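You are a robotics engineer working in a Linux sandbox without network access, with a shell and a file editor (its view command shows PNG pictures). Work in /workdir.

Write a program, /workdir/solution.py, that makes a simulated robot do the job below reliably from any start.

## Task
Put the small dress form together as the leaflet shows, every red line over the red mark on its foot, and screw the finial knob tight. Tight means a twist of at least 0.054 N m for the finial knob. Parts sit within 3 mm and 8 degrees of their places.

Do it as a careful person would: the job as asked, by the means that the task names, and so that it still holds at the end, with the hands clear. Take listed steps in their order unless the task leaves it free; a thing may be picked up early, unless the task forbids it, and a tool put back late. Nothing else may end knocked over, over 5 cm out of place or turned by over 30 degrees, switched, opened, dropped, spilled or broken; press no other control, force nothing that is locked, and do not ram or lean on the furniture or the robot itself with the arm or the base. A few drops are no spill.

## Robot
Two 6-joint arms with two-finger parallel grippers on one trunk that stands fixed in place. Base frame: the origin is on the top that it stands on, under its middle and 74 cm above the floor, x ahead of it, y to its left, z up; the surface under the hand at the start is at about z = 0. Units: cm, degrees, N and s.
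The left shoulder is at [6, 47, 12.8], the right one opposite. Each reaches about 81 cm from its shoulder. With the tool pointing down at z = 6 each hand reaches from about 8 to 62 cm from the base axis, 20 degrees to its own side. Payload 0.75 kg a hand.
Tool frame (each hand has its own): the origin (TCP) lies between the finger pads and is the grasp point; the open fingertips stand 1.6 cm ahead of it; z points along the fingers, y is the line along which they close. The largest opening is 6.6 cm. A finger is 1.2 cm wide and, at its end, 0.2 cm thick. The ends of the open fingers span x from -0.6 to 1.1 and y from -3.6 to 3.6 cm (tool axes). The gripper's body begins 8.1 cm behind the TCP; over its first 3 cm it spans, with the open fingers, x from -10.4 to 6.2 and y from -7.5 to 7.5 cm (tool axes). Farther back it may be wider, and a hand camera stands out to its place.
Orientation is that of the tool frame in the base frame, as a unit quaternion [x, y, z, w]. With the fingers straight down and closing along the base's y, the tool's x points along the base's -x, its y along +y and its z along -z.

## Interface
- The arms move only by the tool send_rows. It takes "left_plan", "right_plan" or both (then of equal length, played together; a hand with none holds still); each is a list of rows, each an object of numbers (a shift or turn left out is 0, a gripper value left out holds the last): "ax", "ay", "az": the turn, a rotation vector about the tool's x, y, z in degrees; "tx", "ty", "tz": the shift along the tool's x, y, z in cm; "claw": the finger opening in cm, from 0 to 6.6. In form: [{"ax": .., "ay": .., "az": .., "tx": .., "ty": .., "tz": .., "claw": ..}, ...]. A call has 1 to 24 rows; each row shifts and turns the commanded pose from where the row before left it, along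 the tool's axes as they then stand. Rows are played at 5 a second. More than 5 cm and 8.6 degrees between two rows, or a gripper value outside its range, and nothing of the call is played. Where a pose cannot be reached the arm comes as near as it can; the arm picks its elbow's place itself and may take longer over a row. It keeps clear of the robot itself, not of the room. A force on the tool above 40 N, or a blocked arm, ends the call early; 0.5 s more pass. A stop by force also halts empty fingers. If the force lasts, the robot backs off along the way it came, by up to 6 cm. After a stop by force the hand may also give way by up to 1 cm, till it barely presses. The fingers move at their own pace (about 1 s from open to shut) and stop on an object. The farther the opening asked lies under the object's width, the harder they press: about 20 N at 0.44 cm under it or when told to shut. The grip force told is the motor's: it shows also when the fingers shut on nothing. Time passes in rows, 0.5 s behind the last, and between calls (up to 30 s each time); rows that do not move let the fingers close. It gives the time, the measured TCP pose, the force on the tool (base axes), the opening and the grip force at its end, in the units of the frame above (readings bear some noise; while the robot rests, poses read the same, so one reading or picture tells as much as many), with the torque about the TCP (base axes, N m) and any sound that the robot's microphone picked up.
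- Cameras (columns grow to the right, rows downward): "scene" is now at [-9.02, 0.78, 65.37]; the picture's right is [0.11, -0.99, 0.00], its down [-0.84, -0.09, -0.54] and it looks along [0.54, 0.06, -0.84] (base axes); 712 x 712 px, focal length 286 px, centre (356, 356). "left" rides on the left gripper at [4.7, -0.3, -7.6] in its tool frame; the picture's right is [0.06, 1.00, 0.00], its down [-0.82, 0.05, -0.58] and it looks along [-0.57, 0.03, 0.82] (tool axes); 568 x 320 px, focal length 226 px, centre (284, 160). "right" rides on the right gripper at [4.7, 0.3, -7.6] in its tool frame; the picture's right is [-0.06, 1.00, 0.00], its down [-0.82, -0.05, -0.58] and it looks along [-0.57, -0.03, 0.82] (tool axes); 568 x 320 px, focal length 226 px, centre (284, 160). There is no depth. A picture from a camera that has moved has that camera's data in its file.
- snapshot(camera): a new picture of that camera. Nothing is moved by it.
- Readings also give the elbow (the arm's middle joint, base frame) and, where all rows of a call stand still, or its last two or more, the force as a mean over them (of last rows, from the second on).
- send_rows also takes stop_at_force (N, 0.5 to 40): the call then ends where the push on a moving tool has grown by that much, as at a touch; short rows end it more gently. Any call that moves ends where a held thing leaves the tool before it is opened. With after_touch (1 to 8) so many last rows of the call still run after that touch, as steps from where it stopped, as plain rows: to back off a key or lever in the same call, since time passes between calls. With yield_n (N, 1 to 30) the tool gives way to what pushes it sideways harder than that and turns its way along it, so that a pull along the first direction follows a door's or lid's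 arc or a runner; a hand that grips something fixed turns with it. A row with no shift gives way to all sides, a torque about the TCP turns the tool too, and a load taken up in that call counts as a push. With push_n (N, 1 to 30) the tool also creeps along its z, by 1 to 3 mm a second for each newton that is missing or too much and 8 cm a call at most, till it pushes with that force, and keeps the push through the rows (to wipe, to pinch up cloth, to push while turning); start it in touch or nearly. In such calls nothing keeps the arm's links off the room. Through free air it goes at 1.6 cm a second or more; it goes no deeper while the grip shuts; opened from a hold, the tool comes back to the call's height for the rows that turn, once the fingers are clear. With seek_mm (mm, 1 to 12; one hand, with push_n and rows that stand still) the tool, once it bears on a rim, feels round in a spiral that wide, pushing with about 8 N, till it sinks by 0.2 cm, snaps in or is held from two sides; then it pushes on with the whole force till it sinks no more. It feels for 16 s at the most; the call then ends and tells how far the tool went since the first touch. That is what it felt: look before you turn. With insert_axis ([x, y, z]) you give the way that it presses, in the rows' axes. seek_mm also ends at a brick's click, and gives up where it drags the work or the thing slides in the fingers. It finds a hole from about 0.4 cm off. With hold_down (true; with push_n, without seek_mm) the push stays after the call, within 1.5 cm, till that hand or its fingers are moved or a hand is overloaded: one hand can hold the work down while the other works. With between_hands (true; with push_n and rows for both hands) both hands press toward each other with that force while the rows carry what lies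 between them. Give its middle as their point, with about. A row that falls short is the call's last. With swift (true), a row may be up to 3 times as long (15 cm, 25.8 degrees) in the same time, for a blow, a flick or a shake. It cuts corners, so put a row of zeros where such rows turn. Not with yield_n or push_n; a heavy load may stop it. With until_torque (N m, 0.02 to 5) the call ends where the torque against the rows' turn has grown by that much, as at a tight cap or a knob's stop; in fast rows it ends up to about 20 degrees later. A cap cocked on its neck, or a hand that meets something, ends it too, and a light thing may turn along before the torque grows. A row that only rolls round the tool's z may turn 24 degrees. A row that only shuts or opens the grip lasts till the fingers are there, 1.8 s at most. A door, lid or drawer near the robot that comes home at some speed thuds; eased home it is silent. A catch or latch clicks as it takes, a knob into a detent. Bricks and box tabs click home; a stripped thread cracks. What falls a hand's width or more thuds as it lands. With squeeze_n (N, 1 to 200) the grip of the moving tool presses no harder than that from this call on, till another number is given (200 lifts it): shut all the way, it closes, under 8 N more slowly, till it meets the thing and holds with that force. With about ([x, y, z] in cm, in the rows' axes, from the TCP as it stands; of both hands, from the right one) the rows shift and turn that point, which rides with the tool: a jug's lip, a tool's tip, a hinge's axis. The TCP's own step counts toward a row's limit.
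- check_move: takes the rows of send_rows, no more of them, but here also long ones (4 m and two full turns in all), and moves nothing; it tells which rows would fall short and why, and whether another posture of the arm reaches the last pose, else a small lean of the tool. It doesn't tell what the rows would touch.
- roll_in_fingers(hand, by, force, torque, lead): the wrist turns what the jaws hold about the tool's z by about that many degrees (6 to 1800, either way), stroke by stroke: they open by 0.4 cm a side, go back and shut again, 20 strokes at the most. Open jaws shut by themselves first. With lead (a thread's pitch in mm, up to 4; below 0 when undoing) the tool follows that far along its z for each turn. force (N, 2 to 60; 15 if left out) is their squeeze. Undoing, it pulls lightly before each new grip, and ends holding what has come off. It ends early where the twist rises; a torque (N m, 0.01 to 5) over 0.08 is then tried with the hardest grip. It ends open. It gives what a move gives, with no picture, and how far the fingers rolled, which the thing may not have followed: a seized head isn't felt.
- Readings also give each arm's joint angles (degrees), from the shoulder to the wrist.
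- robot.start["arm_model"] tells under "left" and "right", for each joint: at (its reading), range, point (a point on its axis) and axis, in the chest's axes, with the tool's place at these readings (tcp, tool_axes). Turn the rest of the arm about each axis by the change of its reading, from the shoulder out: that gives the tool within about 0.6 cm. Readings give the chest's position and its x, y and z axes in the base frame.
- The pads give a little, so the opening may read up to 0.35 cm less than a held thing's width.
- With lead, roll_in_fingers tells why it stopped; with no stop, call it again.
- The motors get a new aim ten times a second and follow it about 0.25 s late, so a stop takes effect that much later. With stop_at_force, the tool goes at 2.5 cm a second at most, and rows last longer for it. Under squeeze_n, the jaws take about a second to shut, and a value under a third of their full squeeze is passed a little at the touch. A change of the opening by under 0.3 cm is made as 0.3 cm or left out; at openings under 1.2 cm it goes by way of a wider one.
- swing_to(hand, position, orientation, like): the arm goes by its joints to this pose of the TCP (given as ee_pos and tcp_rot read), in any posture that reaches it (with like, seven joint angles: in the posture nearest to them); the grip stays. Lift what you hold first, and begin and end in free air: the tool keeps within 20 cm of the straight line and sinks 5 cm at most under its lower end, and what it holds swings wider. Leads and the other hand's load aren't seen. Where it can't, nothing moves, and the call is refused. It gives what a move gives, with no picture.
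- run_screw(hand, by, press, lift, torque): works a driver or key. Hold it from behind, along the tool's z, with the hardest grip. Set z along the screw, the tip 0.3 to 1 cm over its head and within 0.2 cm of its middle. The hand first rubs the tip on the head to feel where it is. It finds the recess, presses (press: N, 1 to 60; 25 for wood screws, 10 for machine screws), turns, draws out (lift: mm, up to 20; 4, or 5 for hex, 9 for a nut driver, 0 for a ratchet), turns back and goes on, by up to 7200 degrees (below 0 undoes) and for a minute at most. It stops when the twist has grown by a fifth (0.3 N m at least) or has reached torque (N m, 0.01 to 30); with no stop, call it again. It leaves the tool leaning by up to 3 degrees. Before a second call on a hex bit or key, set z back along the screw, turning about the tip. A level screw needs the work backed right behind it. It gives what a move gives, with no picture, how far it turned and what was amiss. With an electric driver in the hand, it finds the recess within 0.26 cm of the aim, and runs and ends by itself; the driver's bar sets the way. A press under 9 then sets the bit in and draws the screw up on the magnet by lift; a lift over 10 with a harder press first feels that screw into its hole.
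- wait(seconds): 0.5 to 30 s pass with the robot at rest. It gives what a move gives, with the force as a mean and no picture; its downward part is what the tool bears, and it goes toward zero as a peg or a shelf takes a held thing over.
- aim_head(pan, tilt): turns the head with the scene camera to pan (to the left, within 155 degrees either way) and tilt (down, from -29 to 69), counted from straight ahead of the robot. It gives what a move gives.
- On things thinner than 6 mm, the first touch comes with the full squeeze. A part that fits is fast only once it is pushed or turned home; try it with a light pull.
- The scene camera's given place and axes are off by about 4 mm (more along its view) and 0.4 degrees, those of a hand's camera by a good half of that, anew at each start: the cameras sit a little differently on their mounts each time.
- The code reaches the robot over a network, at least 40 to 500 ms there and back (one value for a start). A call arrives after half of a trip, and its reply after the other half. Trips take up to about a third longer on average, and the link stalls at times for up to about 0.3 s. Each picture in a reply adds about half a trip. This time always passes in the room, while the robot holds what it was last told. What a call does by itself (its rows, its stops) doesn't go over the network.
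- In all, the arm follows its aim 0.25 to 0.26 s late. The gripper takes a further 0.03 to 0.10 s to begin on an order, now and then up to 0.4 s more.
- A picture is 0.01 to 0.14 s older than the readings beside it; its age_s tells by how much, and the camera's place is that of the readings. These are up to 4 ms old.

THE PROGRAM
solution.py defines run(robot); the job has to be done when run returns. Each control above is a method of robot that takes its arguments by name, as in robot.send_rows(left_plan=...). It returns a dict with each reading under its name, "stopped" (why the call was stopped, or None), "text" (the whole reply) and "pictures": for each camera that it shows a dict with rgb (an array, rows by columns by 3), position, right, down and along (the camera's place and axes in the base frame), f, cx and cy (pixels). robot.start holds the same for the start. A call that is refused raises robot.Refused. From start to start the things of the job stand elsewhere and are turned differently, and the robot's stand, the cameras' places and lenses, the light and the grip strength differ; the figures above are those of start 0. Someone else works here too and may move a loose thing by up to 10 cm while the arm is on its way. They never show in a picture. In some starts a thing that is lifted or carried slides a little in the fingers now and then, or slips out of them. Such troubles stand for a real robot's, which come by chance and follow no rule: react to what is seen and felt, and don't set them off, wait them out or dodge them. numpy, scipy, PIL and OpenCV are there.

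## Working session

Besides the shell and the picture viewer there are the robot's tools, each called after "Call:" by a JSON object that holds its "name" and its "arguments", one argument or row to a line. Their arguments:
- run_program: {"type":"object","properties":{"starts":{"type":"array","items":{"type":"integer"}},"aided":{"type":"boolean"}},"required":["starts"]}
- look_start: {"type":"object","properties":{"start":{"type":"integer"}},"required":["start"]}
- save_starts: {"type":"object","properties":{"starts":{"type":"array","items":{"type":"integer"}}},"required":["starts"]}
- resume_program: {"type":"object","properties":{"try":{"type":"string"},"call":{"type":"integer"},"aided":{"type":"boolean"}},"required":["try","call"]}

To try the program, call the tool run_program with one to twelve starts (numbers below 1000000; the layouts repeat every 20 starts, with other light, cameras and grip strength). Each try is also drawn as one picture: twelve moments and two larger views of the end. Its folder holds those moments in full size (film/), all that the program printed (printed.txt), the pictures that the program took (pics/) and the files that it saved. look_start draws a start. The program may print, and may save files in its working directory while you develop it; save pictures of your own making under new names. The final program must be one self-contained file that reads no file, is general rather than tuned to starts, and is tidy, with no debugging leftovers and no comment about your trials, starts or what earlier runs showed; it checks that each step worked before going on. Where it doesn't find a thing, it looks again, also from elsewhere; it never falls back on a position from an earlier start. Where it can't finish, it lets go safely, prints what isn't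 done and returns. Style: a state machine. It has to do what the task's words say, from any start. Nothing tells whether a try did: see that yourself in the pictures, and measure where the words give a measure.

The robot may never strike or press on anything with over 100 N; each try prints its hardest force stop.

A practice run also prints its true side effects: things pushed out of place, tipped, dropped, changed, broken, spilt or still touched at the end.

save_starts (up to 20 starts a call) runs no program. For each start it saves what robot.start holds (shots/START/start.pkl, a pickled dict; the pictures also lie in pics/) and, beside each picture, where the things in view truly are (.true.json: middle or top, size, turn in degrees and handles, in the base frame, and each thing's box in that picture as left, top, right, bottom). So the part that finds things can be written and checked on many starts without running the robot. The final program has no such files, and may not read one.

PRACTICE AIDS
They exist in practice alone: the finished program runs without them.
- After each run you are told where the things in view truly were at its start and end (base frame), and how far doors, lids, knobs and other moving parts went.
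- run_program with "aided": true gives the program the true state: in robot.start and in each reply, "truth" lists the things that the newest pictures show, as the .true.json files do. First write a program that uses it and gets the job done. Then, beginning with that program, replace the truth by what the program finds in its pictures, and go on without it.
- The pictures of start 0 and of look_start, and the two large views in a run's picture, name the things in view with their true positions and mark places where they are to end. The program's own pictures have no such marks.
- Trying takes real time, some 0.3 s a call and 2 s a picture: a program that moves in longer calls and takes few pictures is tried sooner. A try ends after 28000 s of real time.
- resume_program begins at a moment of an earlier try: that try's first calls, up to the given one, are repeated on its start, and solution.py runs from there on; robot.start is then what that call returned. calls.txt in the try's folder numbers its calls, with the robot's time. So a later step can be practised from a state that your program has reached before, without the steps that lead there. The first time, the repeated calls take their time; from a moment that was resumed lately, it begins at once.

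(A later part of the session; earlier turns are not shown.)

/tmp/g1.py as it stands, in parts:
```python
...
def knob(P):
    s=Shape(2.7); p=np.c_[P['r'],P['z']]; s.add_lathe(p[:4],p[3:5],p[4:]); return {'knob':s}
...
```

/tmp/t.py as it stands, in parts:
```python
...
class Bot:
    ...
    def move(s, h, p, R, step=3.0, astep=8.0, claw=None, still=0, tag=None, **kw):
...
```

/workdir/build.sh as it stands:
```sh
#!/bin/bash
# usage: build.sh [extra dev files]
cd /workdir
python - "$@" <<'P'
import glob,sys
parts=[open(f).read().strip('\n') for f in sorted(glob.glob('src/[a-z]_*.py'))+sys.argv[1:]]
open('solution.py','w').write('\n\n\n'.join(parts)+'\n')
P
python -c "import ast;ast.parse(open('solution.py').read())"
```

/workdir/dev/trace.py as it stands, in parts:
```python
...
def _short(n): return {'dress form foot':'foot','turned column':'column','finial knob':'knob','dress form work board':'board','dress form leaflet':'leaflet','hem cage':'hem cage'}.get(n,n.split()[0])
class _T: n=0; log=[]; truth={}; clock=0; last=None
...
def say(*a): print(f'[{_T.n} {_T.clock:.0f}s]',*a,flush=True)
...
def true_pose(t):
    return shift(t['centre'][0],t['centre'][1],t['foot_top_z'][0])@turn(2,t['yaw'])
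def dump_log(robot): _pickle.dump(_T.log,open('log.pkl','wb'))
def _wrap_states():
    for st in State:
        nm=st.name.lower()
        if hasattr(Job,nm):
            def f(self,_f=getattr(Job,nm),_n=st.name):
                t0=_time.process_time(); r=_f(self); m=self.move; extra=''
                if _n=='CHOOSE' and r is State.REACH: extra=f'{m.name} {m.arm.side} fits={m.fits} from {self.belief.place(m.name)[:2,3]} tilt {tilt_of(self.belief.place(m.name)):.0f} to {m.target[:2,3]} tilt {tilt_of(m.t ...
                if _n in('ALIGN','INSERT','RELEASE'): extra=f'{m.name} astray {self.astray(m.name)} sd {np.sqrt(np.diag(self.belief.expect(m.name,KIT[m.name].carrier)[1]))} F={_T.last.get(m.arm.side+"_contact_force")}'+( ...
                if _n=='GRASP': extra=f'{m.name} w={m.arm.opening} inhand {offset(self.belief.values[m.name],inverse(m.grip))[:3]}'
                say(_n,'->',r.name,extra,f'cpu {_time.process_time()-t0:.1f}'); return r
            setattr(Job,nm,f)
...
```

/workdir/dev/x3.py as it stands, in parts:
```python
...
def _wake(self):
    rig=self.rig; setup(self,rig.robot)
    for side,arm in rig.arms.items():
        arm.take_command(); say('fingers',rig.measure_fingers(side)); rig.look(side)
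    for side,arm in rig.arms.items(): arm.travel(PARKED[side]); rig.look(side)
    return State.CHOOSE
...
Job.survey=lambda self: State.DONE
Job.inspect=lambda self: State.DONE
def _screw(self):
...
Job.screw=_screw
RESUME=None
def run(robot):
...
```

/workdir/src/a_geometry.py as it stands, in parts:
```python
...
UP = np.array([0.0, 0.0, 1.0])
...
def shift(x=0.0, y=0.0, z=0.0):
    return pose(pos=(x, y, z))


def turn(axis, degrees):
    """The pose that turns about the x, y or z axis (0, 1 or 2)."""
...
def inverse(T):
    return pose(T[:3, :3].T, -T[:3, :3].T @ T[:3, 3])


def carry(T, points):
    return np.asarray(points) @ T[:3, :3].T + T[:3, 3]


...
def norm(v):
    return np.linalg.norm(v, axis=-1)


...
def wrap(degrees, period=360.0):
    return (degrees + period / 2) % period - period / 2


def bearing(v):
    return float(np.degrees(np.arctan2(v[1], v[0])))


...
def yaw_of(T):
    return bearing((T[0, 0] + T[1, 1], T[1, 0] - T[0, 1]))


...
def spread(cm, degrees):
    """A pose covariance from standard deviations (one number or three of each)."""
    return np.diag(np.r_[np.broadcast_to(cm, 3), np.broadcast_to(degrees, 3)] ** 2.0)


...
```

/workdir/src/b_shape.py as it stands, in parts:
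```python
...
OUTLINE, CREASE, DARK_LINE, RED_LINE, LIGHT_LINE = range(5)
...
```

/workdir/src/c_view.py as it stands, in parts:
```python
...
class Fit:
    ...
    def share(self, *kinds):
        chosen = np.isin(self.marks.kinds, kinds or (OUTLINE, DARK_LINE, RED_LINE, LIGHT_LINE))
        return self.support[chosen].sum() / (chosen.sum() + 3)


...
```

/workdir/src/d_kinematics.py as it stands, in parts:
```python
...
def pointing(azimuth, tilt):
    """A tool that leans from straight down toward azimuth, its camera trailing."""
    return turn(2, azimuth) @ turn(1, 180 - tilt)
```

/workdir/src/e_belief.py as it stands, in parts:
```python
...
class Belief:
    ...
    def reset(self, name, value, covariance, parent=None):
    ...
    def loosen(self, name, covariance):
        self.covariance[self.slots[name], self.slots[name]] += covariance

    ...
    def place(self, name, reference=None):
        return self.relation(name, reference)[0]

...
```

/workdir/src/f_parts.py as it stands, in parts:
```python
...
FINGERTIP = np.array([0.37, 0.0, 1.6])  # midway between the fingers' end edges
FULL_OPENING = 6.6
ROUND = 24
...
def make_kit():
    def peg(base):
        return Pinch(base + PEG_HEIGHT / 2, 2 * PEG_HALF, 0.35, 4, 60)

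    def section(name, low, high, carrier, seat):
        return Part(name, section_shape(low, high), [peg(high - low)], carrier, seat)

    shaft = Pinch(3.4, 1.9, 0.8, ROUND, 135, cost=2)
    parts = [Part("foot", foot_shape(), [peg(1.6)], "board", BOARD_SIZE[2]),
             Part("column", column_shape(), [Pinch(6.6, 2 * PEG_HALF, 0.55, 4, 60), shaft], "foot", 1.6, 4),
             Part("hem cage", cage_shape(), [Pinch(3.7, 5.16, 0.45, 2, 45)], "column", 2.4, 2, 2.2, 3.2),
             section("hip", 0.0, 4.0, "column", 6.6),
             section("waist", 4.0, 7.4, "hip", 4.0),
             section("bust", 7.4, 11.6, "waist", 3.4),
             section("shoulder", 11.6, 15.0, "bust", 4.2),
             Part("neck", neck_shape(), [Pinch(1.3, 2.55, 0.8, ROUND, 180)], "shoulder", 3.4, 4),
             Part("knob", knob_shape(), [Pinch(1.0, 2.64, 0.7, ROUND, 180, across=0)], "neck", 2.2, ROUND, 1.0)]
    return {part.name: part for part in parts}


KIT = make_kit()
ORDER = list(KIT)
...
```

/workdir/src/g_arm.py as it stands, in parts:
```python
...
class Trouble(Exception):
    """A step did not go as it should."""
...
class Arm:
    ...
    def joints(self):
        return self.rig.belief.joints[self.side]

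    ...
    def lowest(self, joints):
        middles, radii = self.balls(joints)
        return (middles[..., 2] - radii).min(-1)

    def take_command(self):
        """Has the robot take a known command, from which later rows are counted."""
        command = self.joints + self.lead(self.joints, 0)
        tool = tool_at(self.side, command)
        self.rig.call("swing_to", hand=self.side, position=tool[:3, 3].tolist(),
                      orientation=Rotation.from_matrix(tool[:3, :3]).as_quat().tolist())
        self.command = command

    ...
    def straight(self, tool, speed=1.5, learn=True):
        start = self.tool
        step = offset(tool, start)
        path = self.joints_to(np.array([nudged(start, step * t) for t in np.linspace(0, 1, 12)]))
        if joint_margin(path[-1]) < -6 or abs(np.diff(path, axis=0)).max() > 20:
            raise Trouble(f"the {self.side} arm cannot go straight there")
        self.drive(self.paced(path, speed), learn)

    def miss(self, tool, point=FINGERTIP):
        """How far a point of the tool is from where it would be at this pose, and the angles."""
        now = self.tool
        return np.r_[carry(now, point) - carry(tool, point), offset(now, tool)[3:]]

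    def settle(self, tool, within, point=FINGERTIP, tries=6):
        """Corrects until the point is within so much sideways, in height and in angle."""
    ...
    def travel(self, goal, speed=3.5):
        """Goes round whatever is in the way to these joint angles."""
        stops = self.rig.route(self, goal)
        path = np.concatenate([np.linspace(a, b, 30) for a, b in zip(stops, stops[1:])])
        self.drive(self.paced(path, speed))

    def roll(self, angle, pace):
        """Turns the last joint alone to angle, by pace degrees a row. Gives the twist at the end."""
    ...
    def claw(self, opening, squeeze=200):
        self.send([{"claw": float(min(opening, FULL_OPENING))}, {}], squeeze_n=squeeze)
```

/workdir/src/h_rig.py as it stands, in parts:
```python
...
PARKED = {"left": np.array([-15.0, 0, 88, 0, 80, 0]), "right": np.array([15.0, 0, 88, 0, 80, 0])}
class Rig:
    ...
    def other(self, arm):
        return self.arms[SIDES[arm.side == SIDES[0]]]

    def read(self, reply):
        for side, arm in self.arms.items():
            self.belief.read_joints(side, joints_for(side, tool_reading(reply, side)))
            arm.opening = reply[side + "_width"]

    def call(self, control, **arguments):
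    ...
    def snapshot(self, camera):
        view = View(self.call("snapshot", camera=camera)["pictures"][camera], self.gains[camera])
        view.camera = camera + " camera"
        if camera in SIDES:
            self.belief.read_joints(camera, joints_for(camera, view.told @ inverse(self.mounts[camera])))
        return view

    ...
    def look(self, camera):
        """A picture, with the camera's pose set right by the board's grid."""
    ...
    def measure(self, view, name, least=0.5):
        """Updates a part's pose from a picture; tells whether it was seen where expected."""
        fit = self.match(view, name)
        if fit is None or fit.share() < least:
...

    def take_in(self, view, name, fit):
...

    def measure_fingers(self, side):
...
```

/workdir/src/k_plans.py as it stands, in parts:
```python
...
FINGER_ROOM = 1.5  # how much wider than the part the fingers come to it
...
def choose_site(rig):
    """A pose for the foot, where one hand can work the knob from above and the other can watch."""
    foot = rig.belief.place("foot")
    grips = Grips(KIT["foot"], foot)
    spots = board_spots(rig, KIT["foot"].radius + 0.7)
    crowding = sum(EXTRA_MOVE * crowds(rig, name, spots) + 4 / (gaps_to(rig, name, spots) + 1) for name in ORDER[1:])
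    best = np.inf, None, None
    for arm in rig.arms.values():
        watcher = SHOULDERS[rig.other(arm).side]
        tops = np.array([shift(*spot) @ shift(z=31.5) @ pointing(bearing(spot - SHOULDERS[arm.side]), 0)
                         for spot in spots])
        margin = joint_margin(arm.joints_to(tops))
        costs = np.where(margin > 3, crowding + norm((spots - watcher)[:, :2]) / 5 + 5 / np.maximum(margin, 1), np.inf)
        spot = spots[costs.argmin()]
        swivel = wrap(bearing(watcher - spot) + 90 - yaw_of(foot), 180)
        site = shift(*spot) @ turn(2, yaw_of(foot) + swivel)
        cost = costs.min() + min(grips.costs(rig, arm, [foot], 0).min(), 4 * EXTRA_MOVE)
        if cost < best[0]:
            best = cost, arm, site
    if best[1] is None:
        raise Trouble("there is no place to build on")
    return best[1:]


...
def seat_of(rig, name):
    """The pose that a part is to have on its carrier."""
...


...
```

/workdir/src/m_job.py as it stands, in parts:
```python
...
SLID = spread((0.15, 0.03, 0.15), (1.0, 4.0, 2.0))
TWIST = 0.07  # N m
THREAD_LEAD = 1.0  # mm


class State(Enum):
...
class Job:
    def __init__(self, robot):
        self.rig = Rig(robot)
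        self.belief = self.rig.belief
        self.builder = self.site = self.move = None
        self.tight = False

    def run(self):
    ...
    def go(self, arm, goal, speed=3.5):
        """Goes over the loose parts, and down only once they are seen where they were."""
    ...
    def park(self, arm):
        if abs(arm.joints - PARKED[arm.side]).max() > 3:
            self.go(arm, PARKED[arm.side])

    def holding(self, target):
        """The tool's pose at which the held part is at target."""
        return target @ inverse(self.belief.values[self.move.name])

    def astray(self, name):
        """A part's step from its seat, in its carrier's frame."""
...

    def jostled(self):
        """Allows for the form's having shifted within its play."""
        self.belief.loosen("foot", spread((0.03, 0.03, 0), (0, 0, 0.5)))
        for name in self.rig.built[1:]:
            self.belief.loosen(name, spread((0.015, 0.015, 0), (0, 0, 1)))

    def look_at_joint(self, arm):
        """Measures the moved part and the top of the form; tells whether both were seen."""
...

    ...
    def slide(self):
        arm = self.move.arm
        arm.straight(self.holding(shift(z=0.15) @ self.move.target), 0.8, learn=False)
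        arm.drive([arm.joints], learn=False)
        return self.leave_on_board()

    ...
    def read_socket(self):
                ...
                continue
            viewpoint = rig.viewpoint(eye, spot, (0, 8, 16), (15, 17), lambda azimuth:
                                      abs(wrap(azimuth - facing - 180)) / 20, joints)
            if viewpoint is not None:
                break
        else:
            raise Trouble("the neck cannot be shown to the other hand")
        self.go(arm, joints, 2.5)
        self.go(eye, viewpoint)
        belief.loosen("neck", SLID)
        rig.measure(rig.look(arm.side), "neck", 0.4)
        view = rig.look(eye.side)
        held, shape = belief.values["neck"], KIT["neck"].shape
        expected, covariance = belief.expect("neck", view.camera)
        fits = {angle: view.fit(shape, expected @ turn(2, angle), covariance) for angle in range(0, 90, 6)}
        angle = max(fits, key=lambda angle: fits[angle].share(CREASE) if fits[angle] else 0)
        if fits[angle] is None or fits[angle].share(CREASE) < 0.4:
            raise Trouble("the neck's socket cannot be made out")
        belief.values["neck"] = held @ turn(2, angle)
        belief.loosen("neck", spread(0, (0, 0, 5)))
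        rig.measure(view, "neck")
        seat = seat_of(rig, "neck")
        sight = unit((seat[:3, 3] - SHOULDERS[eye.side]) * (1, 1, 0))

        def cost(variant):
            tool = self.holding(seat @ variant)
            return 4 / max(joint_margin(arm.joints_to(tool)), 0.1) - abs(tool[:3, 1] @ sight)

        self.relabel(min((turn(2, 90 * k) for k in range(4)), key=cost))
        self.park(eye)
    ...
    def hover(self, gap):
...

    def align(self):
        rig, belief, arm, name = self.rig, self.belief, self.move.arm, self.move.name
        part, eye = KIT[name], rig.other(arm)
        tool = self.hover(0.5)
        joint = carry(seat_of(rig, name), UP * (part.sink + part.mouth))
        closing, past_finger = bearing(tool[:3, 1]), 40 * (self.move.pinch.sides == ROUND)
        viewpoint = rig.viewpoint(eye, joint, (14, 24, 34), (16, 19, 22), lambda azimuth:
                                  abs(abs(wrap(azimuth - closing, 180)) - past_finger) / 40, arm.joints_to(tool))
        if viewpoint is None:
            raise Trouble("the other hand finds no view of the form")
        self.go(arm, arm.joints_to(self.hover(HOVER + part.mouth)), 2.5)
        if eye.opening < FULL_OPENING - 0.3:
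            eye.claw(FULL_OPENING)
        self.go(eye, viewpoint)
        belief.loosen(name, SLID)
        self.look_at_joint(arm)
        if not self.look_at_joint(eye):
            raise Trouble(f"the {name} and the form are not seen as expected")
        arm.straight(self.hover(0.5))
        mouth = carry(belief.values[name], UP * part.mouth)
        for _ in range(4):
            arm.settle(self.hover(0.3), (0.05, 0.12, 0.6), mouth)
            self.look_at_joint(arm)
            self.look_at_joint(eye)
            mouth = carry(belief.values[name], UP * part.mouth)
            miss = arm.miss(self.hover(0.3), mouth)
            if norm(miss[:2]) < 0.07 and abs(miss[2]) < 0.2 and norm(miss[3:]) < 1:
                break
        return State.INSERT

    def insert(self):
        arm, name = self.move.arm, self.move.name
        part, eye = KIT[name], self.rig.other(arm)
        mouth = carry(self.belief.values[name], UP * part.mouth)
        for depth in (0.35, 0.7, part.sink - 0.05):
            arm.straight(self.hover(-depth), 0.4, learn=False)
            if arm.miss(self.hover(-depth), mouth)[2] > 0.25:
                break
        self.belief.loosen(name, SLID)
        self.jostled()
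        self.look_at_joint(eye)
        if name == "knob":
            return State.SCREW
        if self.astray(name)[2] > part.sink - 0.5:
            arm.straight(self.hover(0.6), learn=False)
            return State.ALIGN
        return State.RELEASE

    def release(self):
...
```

```bash
cd /workdir; python - <<'P'
p='/workdir/src/m_job.py'; s=open(p).read()
s=s.replace('''TWIST = 0.07  # N m
THREAD_LEAD = 1.0  # mm
''','''PEG_PLAY = 3.9  # degrees by which a part can turn on its peg, either way
TWIST = 0.072  # N m beyond the twist of free running; 0.054 is asked
THREAD_LEAD = 0.1
STROKE = 160  # the wrist turns the knob from minus this angle to plus it
LIGHT_SQUEEZE = 8  # N; the fingers then slip round the knob before its thread is strained
SECTIONS = ("hip", "waist", "bust", "shoulder")
''')
s=s.replace('''RELEASE, SCREW, \\
        INSPECT, RECOVER, LEAVE, DONE = range(16)''','''RELEASE, SCREW, \\
        TIGHTEN, STRAIGHTEN, INSPECT, RECOVER, LEAVE, DONE = range(18)''')
s=s.replace('''        self.tight = False
''','''        self.free_twists = []
''')
s=s.replace('''        arm.straight(self.holding(shift(z=0.15) @ self.move.target), 0.8, learn=False)
''','''        goal = self.holding(shift(z=0.15) @ self.move.target)
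        arm.straight(goal, 0.8, learn=False)
        arm.straight(shift(*-arm.miss(goal)[:2]) @ goal, 0.8, learn=False)
''')
old=s[s.index('        fits = {angle: view.fit'):s.index('        seat = seat_of(rig, "neck")')]
new='''        covariance += spread(0, (0, 0, 0)) + np.pad(36 * np.outer(expected[:3, 2], expected[:3, 2]), (3, 0))
        fits = [view.fit(shape, expected @ turn(2, angle), covariance) for angle in range(0, 90, 10)]
        fit = max(fits, key=lambda fit: fit.share(CREASE) if fit else 0)
        if fit is None or fit.share(CREASE) < 0.5:
            raise Trouble("the neck's socket cannot be made out")
        belief.values["neck"] = held @ turn(2, yaw_of(inverse(expected) @ fit.pose))
        belief.loosen("neck", spread(0, (0, 0, 10)))
        rig.take_in(view, "neck", fit)
'''.replace('spread(0, (0, 0, 0)) + ','')
s=s.replace(old,new)
s=s.replace('''        self.go(eye, viewpoint)
        belief.loosen("neck", SLID)''','''        self.go(eye, viewpoint)
        belief.loosen("neck", SLID)''')
s=s.replace('''        if eye.opening < FULL_OPENING - 0.3:
            eye.claw(FULL_OPENING)
''','')
s=s.replace('''        if abs(arm.joints - PARKED[arm.side]).max() > 3:
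            self.go(arm, PARKED[arm.side])
''','''        if abs(arm.joints - PARKED[arm.side]).max() > 3:
            self.go(arm, PARKED[arm.side])
        if arm.opening < FULL_OPENING - 0.3:
            arm.claw(FULL_OPENING)
''')
s=s.replace('''arm.settle(self.hover(0.3), (0.05, 0.12, 0.6), mouth)''','''arm.settle(self.hover(0.35), (0.07, 0.2, 0.9), mouth, tries=4)''')
s=s.replace('''            miss = arm.miss(self.hover(0.3), mouth)
            if norm(miss[:2]) < 0.07 and abs(miss[2]) < 0.2 and norm(miss[3:]) < 1:''','''            miss = arm.miss(self.hover(0.35), mouth)
            if norm(miss[:2]) < 0.09 and abs(miss[2]) < 0.3 and norm(miss[3:]) < 1.3:''')
s=s.replace('''        if name == "knob":
            return State.SCREW
        if self.astray(name)[2] > part.sink - 0.5:
            arm.straight(self.hover(0.6), learn=False)
            return State.ALIGN
        return State.RELEASE
''','''        if self.astray(name)[2] > part.sink - (0.2 if name == "knob" else 0.5):
            arm.straight(self.hover(0.6), learn=False)
            return State.ALIGN
        return State.SCREW if name == "knob" else State.RELEASE
''')
s+='''
    def take_round(self, name, height, angle, squeeze):
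        """Takes a part of the form from above, with the wrist's axis on the form's."""
        arm, eye = self.builder, self.rig.other(self.builder)
        arm.roll(angle, 23)
        self.look_at_joint(eye)
        self.look_at_joint(arm)
        tips = UP * FINGERTIP[2]
        tool = shift(*carry(self.belief.place(name), UP * height)) @ pointing(bearing(arm.tool[:3, 1]) - 90, 0)
        tool = tool @ shift(*-tips)
        if norm(arm.miss(tool, tips)[:3]) > 1:
            arm.straight(tool)
        arm.settle(tool, (0.1, 0.15, 1.2), tips, tries=4)
        arm.claw(0, squeeze)

    def take_knob(self, angle, squeeze):
        arm, pinch = self.builder, KIT["knob"].pinches[0]
        self.take_round("knob", pinch.height - pinch.depth + 0.05, angle, squeeze)
        if abs(arm.opening - pinch.width) > 0.25:
            raise Trouble("the fingers did not shut on the knob")

    def free_knob(self):
        arm = self.builder
        arm.claw(KIT["knob"].pinches[0].width + FINGER_ROOM)
        self.belief.loosen("knob", spread((0.01, 0.01, 0.03), (0.3, 0.3, 0)))
        self.jostled(2)

    def extra_twist(self):
        """By how much the wrist's twist at rest is over that of the running knob."""
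        arm = self.builder
        return np.mean([arm.roll(arm.command[5], 1) for _ in range(4)]) - np.mean(self.free_twists or [0.03])

    def screw(self):
        """One stroke of running the knob down its stud."""
        arm, belief = self.builder, self.belief
        if arm.held:
            belief.reset("knob", shift(z=belief.place("knob", "neck")[2, 3]), spread((0.03, 0.03, 0.08), 1), "neck")
            arm.held = None
            arm.roll(min(arm.joints[5] + 60, STROKE), 10)
        else:
            self.take_knob(-STROKE, LIGHT_SQUEEZE)
            while arm.command[5] < STROKE - 1:
                near = self.astray("knob")[2] < 0.2
                step = min(40 if near else 107, STROKE - arm.command[5])
                twist = arm.roll(arm.command[5] + step, 8 if near else 18)
                belief.values["knob"] = shift(z=-THREAD_LEAD * step / 360) @ belief.values["knob"]
                if twist > np.mean(self.free_twists or [0.03]) + 0.04 and self.extra_twist() > 0.04:
                    return State.TIGHTEN
                self.free_twists.append(twist)
        self.free_knob()
        return State.SCREW

    def tighten(self):
        arm = self.builder
        for squeeze in (1.4 * LIGHT_SQUEEZE, 1.9 * LIGHT_SQUEEZE, 2.5 * LIGHT_SQUEEZE):
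            self.free_knob()
            self.take_knob(min(arm.command[5], STROKE - 40), squeeze)
            for _ in range(10):
                twist = arm.roll(arm.command[5] + 4, 1)
                if twist > TWIST and self.extra_twist() > TWIST:
                    self.free_knob()
                    self.rig.built.append("knob")
                    return State.INSPECT
        return State.SCREW

    def twisted(self, name):
        """By how many degrees a part of the form is turned from the foot's mark."""
        return wrap(yaw_of(self.belief.place(name, "foot")), 360 / KIT[name].symmetry)

    def look_over(self, arm):
        """Measures the form from the foot up; gives the parts that were seen."""
        view = self.rig.look(arm.side)
        return {name for name in self.rig.built if self.rig.measure(view, name, 0.4)}

    def inspect(self):
        rig, eye = self.rig, self.rig.other(self.builder)
        front = bearing(self.belief.place("foot")[:3, 1])
        viewpoint = rig.viewpoint(eye, carry(self.belief.place("waist"), UP), (24, 34, 14), (23, 26, 20),
                                  lambda azimuth: abs(wrap(azimuth - front, 180)) / 40)
        if viewpoint is None:
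            raise Trouble("the other hand finds no view of the form")
        eye.travel(viewpoint)
        self.jostled(2)
        if not self.look_over(eye) >= set(SECTIONS):
            raise Trouble("the form is not seen as expected")
        if max(abs(self.twisted(name)) for name in ("hem cage", *SECTIONS)) > PEG_PLAY + 1:
            return State.STRAIGHTEN
        return State.LEAVE

    def straighten(self):
        """Turns the shoulders to and fro, so that each section below is drawn over the foot's mark."""
        arm, eye, belief = self.builder, self.rig.other(self.builder), self.belief
        arm.claw(FULL_OPENING)
        across = bearing(arm.tool[:3, 1]) - bearing(belief.place("shoulder")[:3, 1])
        self.take_round("shoulder", 0.6, 15 + wrap(arm.joints[5] + across - 15, 180), 12)
        if abs(arm.opening - 4.8) > 0.4:
            raise Trouble("the fingers did not shut on the shoulders")
        for k, name in enumerate(SECTIONS[1:], 2):
            for _ in range(3):
                wanted = -self.twisted(name)
                if abs(wanted) < 1.5:
                    break
                steps = {upper: np.sign(wanted) * PEG_PLAY - self.astray(upper)[5] for upper in SECTIONS[k:]}
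                steps[name] = wanted
                arm.roll(arm.command[5] - sum(steps.values()), 3)
                for upper, step in steps.items():
                    belief.values[upper] = belief.values[upper] @ turn(2, step)
                self.jostled(3)
                self.look_over(eye)
        arm.claw(FULL_OPENING)
        arm.straight(shift(z=5.5) @ arm.tool)
        return State.INSPECT

    def leave(self):
        if self.builder:
            self.builder.straight(shift(z=3) @ self.builder.tool)
        for arm in self.rig.arms.values():
            self.park(arm)
        return State.DONE
'''
s=s.replace('''    def jostled(self):''','''    def jostled(self, degrees=1):''').replace('spread((0.015, 0.015, 0), (0, 0, 1)))','spread((0.015, 0.015, 0), (0, 0, degrees)))')
open(p,'w').write(s)
p='/workdir/src/f_parts.py'; s=open(p).read()
s=s.replace('"neck", 2.2, ROUND, 1.0)]','"neck", 2.26, ROUND, 0.94)]')
open(p,'w').write(s)
p='/workdir/src/k_plans.py'; s=open(p).read()
s=s.replace('5 / np.maximum(margin, 1), np.inf)','20 / np.maximum(margin, 1), np.inf)')
open(p,'w').write(s)
p='/workdir/dev/x3.py'; s=open(p).read()
s=s[:s.index('Job.inspect=')]+s[s.index('RESUME=None'):]
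open(p,'w').write(s)
p='/workdir/dev/trace.py'; s=open(p).read()
s=s.replace('''                if _n=='GRASP': extra''','''                if _n in('SCREW','TIGHTEN','INSPECT','STRAIGHTEN'): extra=f'gap {self.astray("knob")[2]:.2f} free {np.mean(self.free_twists or [0]):.3f} twisted {np.array([self.twisted(n) for n in ORDER[2:7]]).round(1)} true {[int(wrap(_T.truth[n]["yaw"]-_T.truth["foot"]["yaw"],360/min(KIT[n].symmetry,4 if n!="knob" else 1))) for n in ORDER[1:] if n in _T.truth and "foot" in _T.truth]}'
                if _n=='GRASP': extra''')
s=s.replace('''_wrap_states()
''','''_wrap_states()
_extra0=Job.extra_twist
def _extra(self):
    t=_extra0(self); say(f'  extra twist {t:.3f} at {self.builder.joints[5]:.0f} w={self.builder.opening}'); return t
Job.extra_twist=_extra
''')
open(p,'w').write(s)
P
cat > dev/x4.py <<'P'
RESUME='/workdir/runs/012_start6/ck/0488_SCREW.pkl'
MAX_CALLS=220
P
./build.sh dev/trace.py dev/x3.py dev/x4.py
```

```text
(no output)
```

Call:
{"name": "resume_program", "arguments": {
  "try": "012_start6",
  "call": 488,
  "aided": true
}}

```text
start 6: the program ran to its end; ended at 918 s after 126 calls; force stops 0; side effects: none; picture: runs/015_start6/film.png
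truly, at the start (base frame, cm): dress form foot middle [46.2, -6.4, 2.3], turned 27.0 degrees; turned column middle [22.6, 1.3, 4.8], turned -145.0 degrees; hem cage middle [22.4, 14.3, 3.0], turned -7.0 degrees; hip section middle [47.4, -22.3, 3.5], turned 85.0 degrees; waist section middle [44.2, 34.7, 3.2], turned -52.0 degrees; bust section middle [40.5, 8.9, 3.6], turned 87.0 degrees; shoulder section middle [22.3, -24.1, 3.2], turned 148.0 degrees; neck section middle [33.7, 35.2, 2.5], turned 112.0 degrees; finial knob middle [47.9, -38.2, 2.2], turned -51.0 degrees; dress form work board middle [36.6, -2.7, 0.5], turned -91.0 degrees; dress form leaflet middle [65.8, -6.4, 13.3], turned -91.0 degrees
truly, at the end (base frame, cm): dress form foot middle [27.7, -10.6, 2.3], turned 19.0 degrees; turned column middle [27.7, -10.6, 6.4], turned -70.0 degrees; hem cage middle [27.7, -10.6, 7.0], turned -158.0 degrees; hip section middle [27.7, -10.5, 11.7], turned 20.0 degrees; waist section middle [27.7, -10.5, 15.4], turned 16.0 degrees; bust section middle [27.8, -10.9, 19.2], turned 16.0 degrees; shoulder section middle [27.7, -10.8, 23.0], turned 19.0 degrees; neck section middle [27.7, -10.6, 25.7], turned 15.0 degrees; finial knob middle [27.7, -10.6, 27.6], turned 68.0 degrees; dress form work board middle [36.6, -2.7, 0.5], turned -91.0 degrees; dress form leaflet middle [65.8, -6.4, 13.3], turned -91.0 degrees
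] l waist n=111 share=0.71 moved=[-0.03  0.07  0.02 -0.01  0.03 -1.03]
  [603] l bust n=124 share=0.74 moved=[-0.03 -0.   -0.   -0.01  0.01  1.49]
  [603] l shoulder n=96 share=0.68 moved=[-0.02  0.03  0.02 -0.02 -0.05  5.99]
  [603] l neck not in view
  [603] l knob not in view
  [605] l foot n=80 share=0.79 moved=[ 0.   -0.01  0.    0.    0.    0.01]
  [605] l column n=42 share=0.76 moved=[ 0.01  0.02 -0.    0.   -0.01  0.26]
  [605] l hem cage n=124 share=0.55 moved=[ 0.04  0.03 -0.01 -0.05  0.04  6.07]
  [605] l hip n=112 share=0.74 moved=[ 0.02  0.03 -0.   -0.02 -0.    2.64]
  [605] l waist n=116 share=0.74 moved=[ 0.    0.06  0.01 -0.01  0.01  0.18]
  [605] l bust n=120 share=0.72 moved=[ 0.02 -0.02 -0.01 -0.03  0.04 -4.71]
  [605] l shoulder n=88 share=0.68 moved=[-0.02  0.07  0.01 -0.01  0.   -1.08]
  [605] l neck not in view
  [605] l knob not in view
  [607] l foot n=79 share=0.83 moved=[-0.01 -0.01  0.    0.   -0.   -0.01]
  [607] l column n=42 share=0.80 moved=[-0.    0.02  0.    0.    0.    0.08]
  [607] l hem cage n=110 share=0.52 moved=[-0.01 -0.01 -0.01 -0.01  0.   -2.58]
  [607] l hip n=119 share=0.80 moved=[-0.02  0.02 -0.01 -0.01 -0.02 -0.92]
  [607] l waist n=114 share=0.74 moved=[-0.01  0.04  0.01 -0.02  0.01  0.14]
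  [607] l bust n=121 share=0.76 moved=[ 0.   -0.03 -0.01 -0.02  0.01 -0.48]
  [607] l shoulder n=87 share=0.69 moved=[ 0.01  0.05  0.01 -0.02 -0.02  3.05]
  [607] l neck not in view
  [607] l knob not in view
[609 904s] STRAIGHTEN -> INSPECT gap -0.04 free 0.015 twisted [ 2.7  1.3 -2.6 -1.7  0.6] true [1, 3, 1, -3, -3, 0, -4, 49] cpu 1.3
  [611] l foot n=101 share=0.82 moved=[ 0.01 -0.02  0.    0.01 -0.    0.02]
  [611] l column n=36 share=0.72 moved=[-0.02  0.   -0.    0.   -0.01 -0.01]
  [611] l hem cage n=104 share=0.55 moved=[ 0.   -0.03 -0.01 -0.    0.    0.46]
  [611] l hip n=112 share=0.80 moved=[-0.   -0.01  0.   -0.   -0.02 -0.32]
  [611] l waist n=104 share=0.70 moved=[-0.02  0.02  0.02  0.01  0.01 -0.26]
  [611] l bust n=115 share=0.71 moved=[ 0.01 -0.05 -0.01 -0.02  0.    0.34]
  [611] l shoulder n=109 share=0.62 moved=[ 0.   -0.02 -0.01  0.   -0.01  0.1 ]
  [611] l neck n=49 share=0.73 moved=[-0.01 -0.06 -0.01  0.   -0.01 -0.17]
  [611] l knob not in view
[611 906s] INSPECT -> LEAVE gap -0.04 free 0.015 twisted [ 3.   1.2 -3.  -1.7  0.6] true [1, 3, 1, -3, -3, 0, -4, 49] cpu 0.3
[614 918s] LEAVE -> DONE  cpu 0.2
[614 918s] built ['foot', 'column', 'hem cage', 'hip', 'waist', 'bust', 'shoulder', 'neck', 'knob']
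```

```bash
cd /workdir; grep -vE '^  \[[0-9]+\] [lr] ' runs/015_start6/printed.txt | cut -c1-200 | head -60
```

```text
[490 712s] SCREW -> SCREW gap 0.50 free 0.000 twisted [-0.4  0.3 -0.4  0.2 -0.2] true [0, -1, -1, -1, -1, -1, -3, -16] cpu 0.0
[501 728s] SCREW -> SCREW gap 0.45 free 0.033 twisted [-0.3  0.3 -0.5 -0.3 -1.1] true [-3, -6, -8, -12, -16, -19, -20, 29] cpu 0.3
[510 743s] SCREW -> SCREW gap 0.38 free 0.027 twisted [ -3.6  -6.  -10.3 -14.2 -19. ] true [-4, -7, -8, -12, -16, -20, -23, 72] cpu 0.3
[520 760s] SCREW -> SCREW gap 0.29 free 0.013 twisted [ -3.5  -5.8 -10.2 -14.8 -20. ] true [-4, -7, -8, -12, -16, -19, -21, 116] cpu 0.3
[530 774s]   extra twist 0.017 at -54 w=2.65
[533 780s] SCREW -> SCREW gap 0.20 free 0.019 twisted [ -3.2  -4.9  -9.1 -13.7 -19. ] true [-4, -7, -8, -12, -16, -20, -24, 157] cpu 0.3
[547 806s] SCREW -> SCREW gap 0.11 free 0.011 twisted [ -3.   -4.2  -8.4 -13.8 -19.8] true [-4, -7, -8, -12, -16, -20, -23, -161] cpu 0.3
[562 834s] SCREW -> SCREW gap 0.03 free 0.015 twisted [ -2.8  -3.6  -7.6 -13.6 -20.1] true [-4, -7, -8, -12, -16, -20, -21, -116] cpu 0.3
[577 859s]   extra twist 0.083 at 80 w=2.58
[577 859s] SCREW -> TIGHTEN gap -0.03 free 0.015 twisted [ -2.1  -1.6  -5.3 -12.  -19.4] true [-5, -9, -11, -15, -20, -25, -31, 21] cpu 0.3
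[589 874s]   extra twist 0.083 at 88 w=2.56
[590 876s] TIGHTEN -> INSPECT gap -0.06 free 0.015 twisted [ -2.4  -2.3  -6.3 -13.2 -20.7] true [-4, -7, -8, -13, -17, -21, -25, 28] cpu 0.3
[592 881s] INSPECT -> STRAIGHTEN gap -0.04 free 0.015 twisted [ -6.9  -8.2 -12.7 -17.3 -21.2] true [-4, -7, -8, -13, -17, -21, -25, 28] cpu 0.5
[609 904s] STRAIGHTEN -> INSPECT gap -0.04 free 0.015 twisted [ 2.7  1.3 -2.6 -1.7  0.6] true [1, 3, 1, -3, -3, 0, -4, 49] cpu 1.3
[611 906s] INSPECT -> LEAVE gap -0.04 free 0.015 twisted [ 3.   1.2 -3.  -1.7  0.6] true [1, 3, 1, -3, -3, 0, -4, 49] cpu 0.3
[614 918s] LEAVE -> DONE  cpu 0.2
[614 918s] built ['foot', 'column', 'hem cage', 'hip', 'waist', 'bust', 'shoulder', 'neck', 'knob']
```

View /workdir/runs/015_start6/film.png

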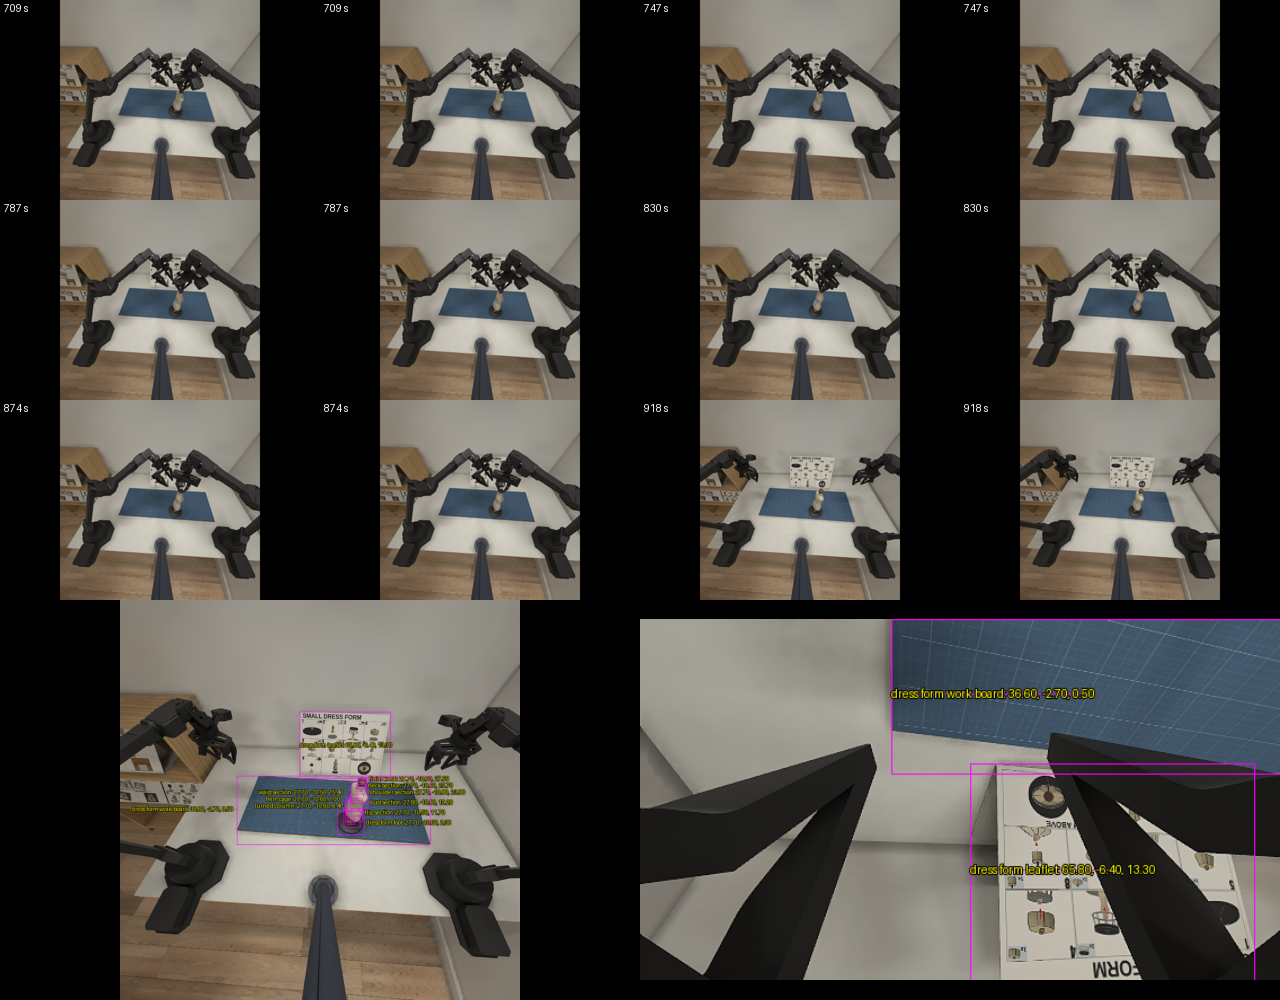

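```bash
cd /workdir; ls runs/015_start6/ck | tr '\n' ' '; cat > dev/x5.py <<'P'
RESUME='/workdir/runs/015_start6/ck/0577_TIGHTEN.pkl'
def _probe(self,step,n=3,look=True):
    arm=self.builder; ts=[arm.roll(arm.command[5]+step,1)]+[arm.roll(arm.command[5],1) for _ in range(n-1)]; r=_T.last
    if look: self.rig.call('snapshot',camera='scene')
    say(f'cmd {arm.command[5]:.1f} q {arm.joints[5]:.2f} twist {np.mean(ts):.3f} w {arm.opening}',[_T.truth[n]['yaw'] for n in ('foot','shoulder','neck','knob')],_T.truth['knob']['yaw']-_T.truth['neck']['yaw'])
def _tighten(self):
    self.free_knob(); self.take_knob(0,200)
    for _ in range(5): _probe(self,4)
    for _ in range(8): _probe(self,-0.3,4,False)
    for _ in range(8): _probe(self,0.3,4,False)
    for _ in range(14): _probe(self,4,2)
    self.free_knob(); _probe(self,0,1)
    return State.DONE
Job.tighten=_tighten
P
./build.sh dev/trace.py dev/x3.py dev/x5.py
```

```text
0488_SCREW.pkl 0490_SCREW.pkl 0501_SCREW.pkl 0510_SCREW.pkl 0520_SCREW.pkl 0533_SCREW.pkl 0547_SCREW.pkl 0562_SCREW.pkl 0577_TIGHTEN.pkl 0590_INSPECT.pkl 0592_STRAIGHTEN.pkl 0609_INSPECT.pkl 0611_LEAVE.pkl 
```

Call:
{"name": "resume_program", "arguments": {
  "try": "015_start6",
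  "call": 577,
  "aided": true
}}

```text
start 6: the program ran to its end; ended at 990 s after 112 calls; force stops 0; side effects: form finial is still touched; picture: runs/016_start6/film.png
truly, at the start (base frame, cm): dress form foot middle [46.2, -6.4, 2.3], turned 27.0 degrees; turned column middle [22.6, 1.3, 4.8], turned -145.0 degrees; hem cage middle [22.4, 14.3, 3.0], turned -7.0 degrees; hip section middle [47.4, -22.3, 3.5], turned 85.0 degrees; waist section middle [44.2, 34.7, 3.2], turned -52.0 degrees; bust section middle [40.5, 8.9, 3.6], turned 87.0 degrees; shoulder section middle [22.3, -24.1, 3.2], turned 148.0 degrees; neck section middle [33.7, 35.2, 2.5], turned 112.0 degrees; finial knob middle [47.9, -38.2, 2.2], turned -51.0 degrees; dress form work board middle [36.6, -2.7, 0.5], turned -91.0 degrees; dress form leaflet middle [65.8, -6.4, 13.3], turned -91.0 degrees
truly, at the end (base frame, cm): dress form foot middle [27.7, -10.6, 2.3], turned 18.0 degrees; turned column middle [27.9, -10.7, 6.4], turned -73.0 degrees; hem cage middle [27.8, -10.7, 7.1], turned -161.0 degrees; hip section middle [28.0, -10.6, 11.7], turned 15.0 degrees; waist section middle [28.2, -10.6, 15.4], turned 10.0 degrees; bust section middle [28.5, -11.0, 19.2], turned 10.0 degrees; shoulder section middle [28.7, -10.9, 23.0], turned 6.0 degrees; neck section middle [28.9, -10.7, 26.0], turned 6.0 degrees; finial knob middle [29.3, -10.7, 27.8], turned 51.0 degrees; dress form work board middle [36.6, -2.7, 0.5], turned -91.0 degrees; dress form leaflet middle [65.8, -6.4, 13.3], turned -91.0 degrees
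 -14.0, 36.0] 50.0
[599 883s] cmd 16.4 q 15.73 twist 0.120 w 2.52 [19.0, -8.0, -15.0, 32.0] 47.0
[603 888s] cmd 20.4 q 19.36 twist 0.123 w 2.52 [19.0, -10.0, -16.0, 28.0] 44.0
[607 893s] cmd 20.1 q 19.35 twist 0.135 w 2.52 [19.0, -10.0, -16.0, 28.0] 44.0
[611 897s] cmd 19.8 q 19.33 twist 0.090 w 2.52 [19.0, -10.0, -16.0, 28.0] 44.0
[615 902s] cmd 19.5 q 19.32 twist 0.082 w 2.52 [19.0, -10.0, -16.0, 28.0] 44.0
[619 907s] cmd 19.2 q 18.80 twist 0.107 w 2.52 [19.0, -9.0, -16.0, 29.0] 45.0
[623 912s] cmd 18.9 q 18.74 twist 0.120 w 2.52 [19.0, -9.0, -16.0, 29.0] 45.0
[627 916s] cmd 18.6 q 18.21 twist 0.083 w 2.52 [19.0, -9.0, -15.0, 29.0] 44.0
[631 921s] cmd 18.3 q 17.86 twist 0.076 w 2.52 [19.0, -9.0, -15.0, 30.0] 45.0
[635 926s] cmd 18.0 q 17.37 twist 0.073 w 2.52 [19.0, -8.0, -14.0, 30.0] 44.0
[639 931s] cmd 18.3 q 17.47 twist 0.115 w 2.52 [19.0, -8.0, -15.0, 30.0] 45.0
[643 936s] cmd 18.6 q 17.46 twist 0.090 w 2.52 [19.0, -8.0, -15.0, 30.0] 45.0
[647 940s] cmd 18.9 q 18.19 twist 0.108 w 2.52 [19.0, -9.0, -15.0, 29.0] 44.0
[651 945s] cmd 19.2 q 18.20 twist 0.123 w 2.52 [19.0, -9.0, -15.0, 29.0] 44.0
[655 950s] cmd 19.5 q 18.70 twist 0.125 w 2.52 [19.0, -9.0, -16.0, 29.0] 45.0
[659 955s] cmd 19.8 q 18.83 twist 0.130 w 2.52 [19.0, -9.0, -16.0, 29.0] 45.0
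[663 959s] cmd 20.1 q 18.83 twist 0.123 w 2.52 [19.0, -9.0, -16.0, 29.0] 45.0
[667 964s] cmd 20.4 q 19.27 twist 0.121 w 2.52 [19.0, -10.0, -16.0, 28.0] 44.0
[670 967s] cmd 24.4 q 23.33 twist 0.191 w 2.52 [19.0, -13.0, -20.0, 24.0] 44.0
[673 971s] cmd 28.4 q 26.96 twist 0.236 w 2.52 [19.0, -16.0, -24.0, 21.0] 45.0
[676 974s] cmd 32.4 q 30.40 twist 0.290 w 2.52 [19.0, -18.0, -27.0, 17.0] 44.0
[679 977s] cmd 36.4 q 33.89 twist 0.326 w 2.52 [19.0, -21.0, -31.0, 14.0] 45.0
[682 981s] cmd 40.4 q 37.79 twist 0.331 w 2.54 [18.0, -22.0, -32.0, 13.0] 45.0
[685 984s] cmd 44.4 q 42.11 twist 0.321 w 2.56 [18.0, -22.0, -32.0, 13.0] 45.0
[688 987s] cmd 48.4 q 46.56 twist 0.211 w 2.48 [18.0, -18.0, -26.0, 19.0] 45.0
  [689] send_rows -> stopped in row 7 (right hand): the held thing left the tool; the commanded pose is now the measured one | right joints allow a turn about the tool's z of: [120.0, -220.0] stopped in row 7 (right hand): the held thing left the tool; the commanded pose is now the measured one
TIGHTEN: the right arm was stopped in row 7 (right hand): the held thing left the tool; the commanded pose is now the measured one
[689 990s] built ['foot', 'column', 'hem cage', 'hip', 'waist', 'bust', 'shoulder', 'neck']
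```

```bash
cd /workdir; grep -vE '^  \[[0-9]+\] [lr] ' runs/016_start6/printed.txt | cut -c1-200 | head -24
```

```text
[587 870s] cmd 4.4 q 4.06 twist 0.060 w 2.52 [19.0, -4.0, -9.0, 44.0] 53.0
[591 874s] cmd 8.4 q 7.65 twist 0.097 w 2.52 [19.0, -7.0, -13.0, 40.0] 53.0
[595 879s] cmd 12.4 q 11.44 twist 0.113 w 2.52 [19.0, -8.0, -14.0, 36.0] 50.0
[599 883s] cmd 16.4 q 15.73 twist 0.120 w 2.52 [19.0, -8.0, -15.0, 32.0] 47.0
[603 888s] cmd 20.4 q 19.36 twist 0.123 w 2.52 [19.0, -10.0, -16.0, 28.0] 44.0
[607 893s] cmd 20.1 q 19.35 twist 0.135 w 2.52 [19.0, -10.0, -16.0, 28.0] 44.0
[611 897s] cmd 19.8 q 19.33 twist 0.090 w 2.52 [19.0, -10.0, -16.0, 28.0] 44.0
[615 902s] cmd 19.5 q 19.32 twist 0.082 w 2.52 [19.0, -10.0, -16.0, 28.0] 44.0
[619 907s] cmd 19.2 q 18.80 twist 0.107 w 2.52 [19.0, -9.0, -16.0, 29.0] 45.0
[623 912s] cmd 18.9 q 18.74 twist 0.120 w 2.52 [19.0, -9.0, -16.0, 29.0] 45.0
[627 916s] cmd 18.6 q 18.21 twist 0.083 w 2.52 [19.0, -9.0, -15.0, 29.0] 44.0
[631 921s] cmd 18.3 q 17.86 twist 0.076 w 2.52 [19.0, -9.0, -15.0, 30.0] 45.0
[635 926s] cmd 18.0 q 17.37 twist 0.073 w 2.52 [19.0, -8.0, -14.0, 30.0] 44.0
[639 931s] cmd 18.3 q 17.47 twist 0.115 w 2.52 [19.0, -8.0, -15.0, 30.0] 45.0
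[643 936s] cmd 18.6 q 17.46 twist 0.090 w 2.52 [19.0, -8.0, -15.0, 30.0] 45.0
[647 940s] cmd 18.9 q 18.19 twist 0.108 w 2.52 [19.0, -9.0, -15.0, 29.0] 44.0
[651 945s] cmd 19.2 q 18.20 twist 0.123 w 2.52 [19.0, -9.0, -15.0, 29.0] 44.0
[655 950s] cmd 19.5 q 18.70 twist 0.125 w 2.52 [19.0, -9.0, -16.0, 29.0] 45.0
[659 955s] cmd 19.8 q 18.83 twist 0.130 w 2.52 [19.0, -9.0, -16.0, 29.0] 45.0
[663 959s] cmd 20.1 q 18.83 twist 0.123 w 2.52 [19.0, -9.0, -16.0, 29.0] 45.0
[667 964s] cmd 20.4 q 19.27 twist 0.121 w 2.52 [19.0, -10.0, -16.0, 28.0] 44.0
[670 967s] cmd 24.4 q 23.33 twist 0.191 w 2.52 [19.0, -13.0, -20.0, 24.0] 44.0
[673 971s] cmd 28.4 q 26.96 twist 0.236 w 2.52 [19.0, -16.0, -24.0, 21.0] 45.0
[676 974s] cmd 32.4 q 30.40 twist 0.290 w 2.52 [19.0, -18.0, -27.0, 17.0] 44.0
```

```bash
cd /workdir; python - <<'P'
p='/workdir/src/m_job.py'; s=open(p).read()
s=s.replace("TWIST = 0.072  # N m beyond the twist of free running; 0.054 is asked","TWIST = 0.13  # N m beyond free running: 0.054 is asked, and the reading includes the wrist's friction")
s=s.replace("for squeeze in (1.4 * LIGHT_SQUEEZE, 1.9 * LIGHT_SQUEEZE, 2.5 * LIGHT_SQUEEZE):","for squeeze in (18, 24, 30):")
s=s.replace('''            self.take_knob(min(arm.command[5], STROKE - 40), squeeze)
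            for _ in range(10):''','''            self.take_knob(min(arm.command[5], STROKE - 48), squeeze)
            for _ in range(12):''')
open(p,'w').write(s)
P
cat > dev/x6.py <<'P'
def run(robot):
    job=Job(robot); rig=job.rig; B=rig.belief; rec=[]
    _pickle.dump(robot.start,open('start.pkl','wb'))
    def keep(v,tag): rec.append(dict(n=v.n,tag=tag,camera=v.camera,cam=B.place(v.camera) if v.camera in B.values else v.told,board=B.place('board'),covered=np.packbits(v.covered),joints=dict(B.joints),truth=dict(_T.truth),belief=_pickle.dumps(B.__dict__)))
    try:
        for t in robot.start['truth']: _T.truth[_short(t['name'])]=t
        t=_T.truth['leaflet']; B.reset('leaflet',shift(t['centre'][0]-9.65,t['centre'][1])@turn(2,t['yaw']),spread(1,1))
        Tb=true_pose(_T.truth['board']); B.reset('board',Tb,spread((.3,.3,.01),(.05,.05,2)))
        for side,arm in rig.arms.items():
            arm.take_command(); say('fingers',rig.measure_fingers(side)); keep(rig.look(side),'start')
        for side,arm in rig.arms.items(): arm.travel(PARKED[side]); keep(rig.look(side),'parked')
        keep(rig.snapshot('scene'),'scene')
        for side,arm in rig.arms.items():
            names=[n for n in ORDER if n in _T.truth and (_T.truth[n]['centre'][1]>0)==(side=='left')]
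            for n in sorted(names,key=lambda n:-abs(_T.truth[n]['centre'][1])):
                vp=rig.viewpoint(arm,np.array(_T.truth[n]['centre']),(45,55,65),(24,27,30))
                if vp is None or arm.lowest(vp)<9.5: vp=rig.viewpoint(arm,np.array(_T.truth[n]['centre']),(55,65),(28,31))
                if vp is None: say('no view',n); continue
                arm.travel(vp); keep(rig.look(side),n); say(n,'lowest',arm.lowest(vp))
            keep(rig.snapshot('scene'),'scene2')
            arm.travel(PARKED[side])
    except Exception:
        import traceback; traceback.print_exc(file=__import__('sys').stdout)
    _pickle.dump((rec,rig.gains),open('views.pkl','wb')); dump_log(robot)
P
sed -i "s/say(n,'lowest',arm.lowest(vp))/None/; s/say('fingers',rig.measure_fingers(side));/rig.measure_fingers(side) or say('no fingers');/" dev/x6.py; ./build.sh dev/trace.py dev/x6.py
```

```text
(no output)
```

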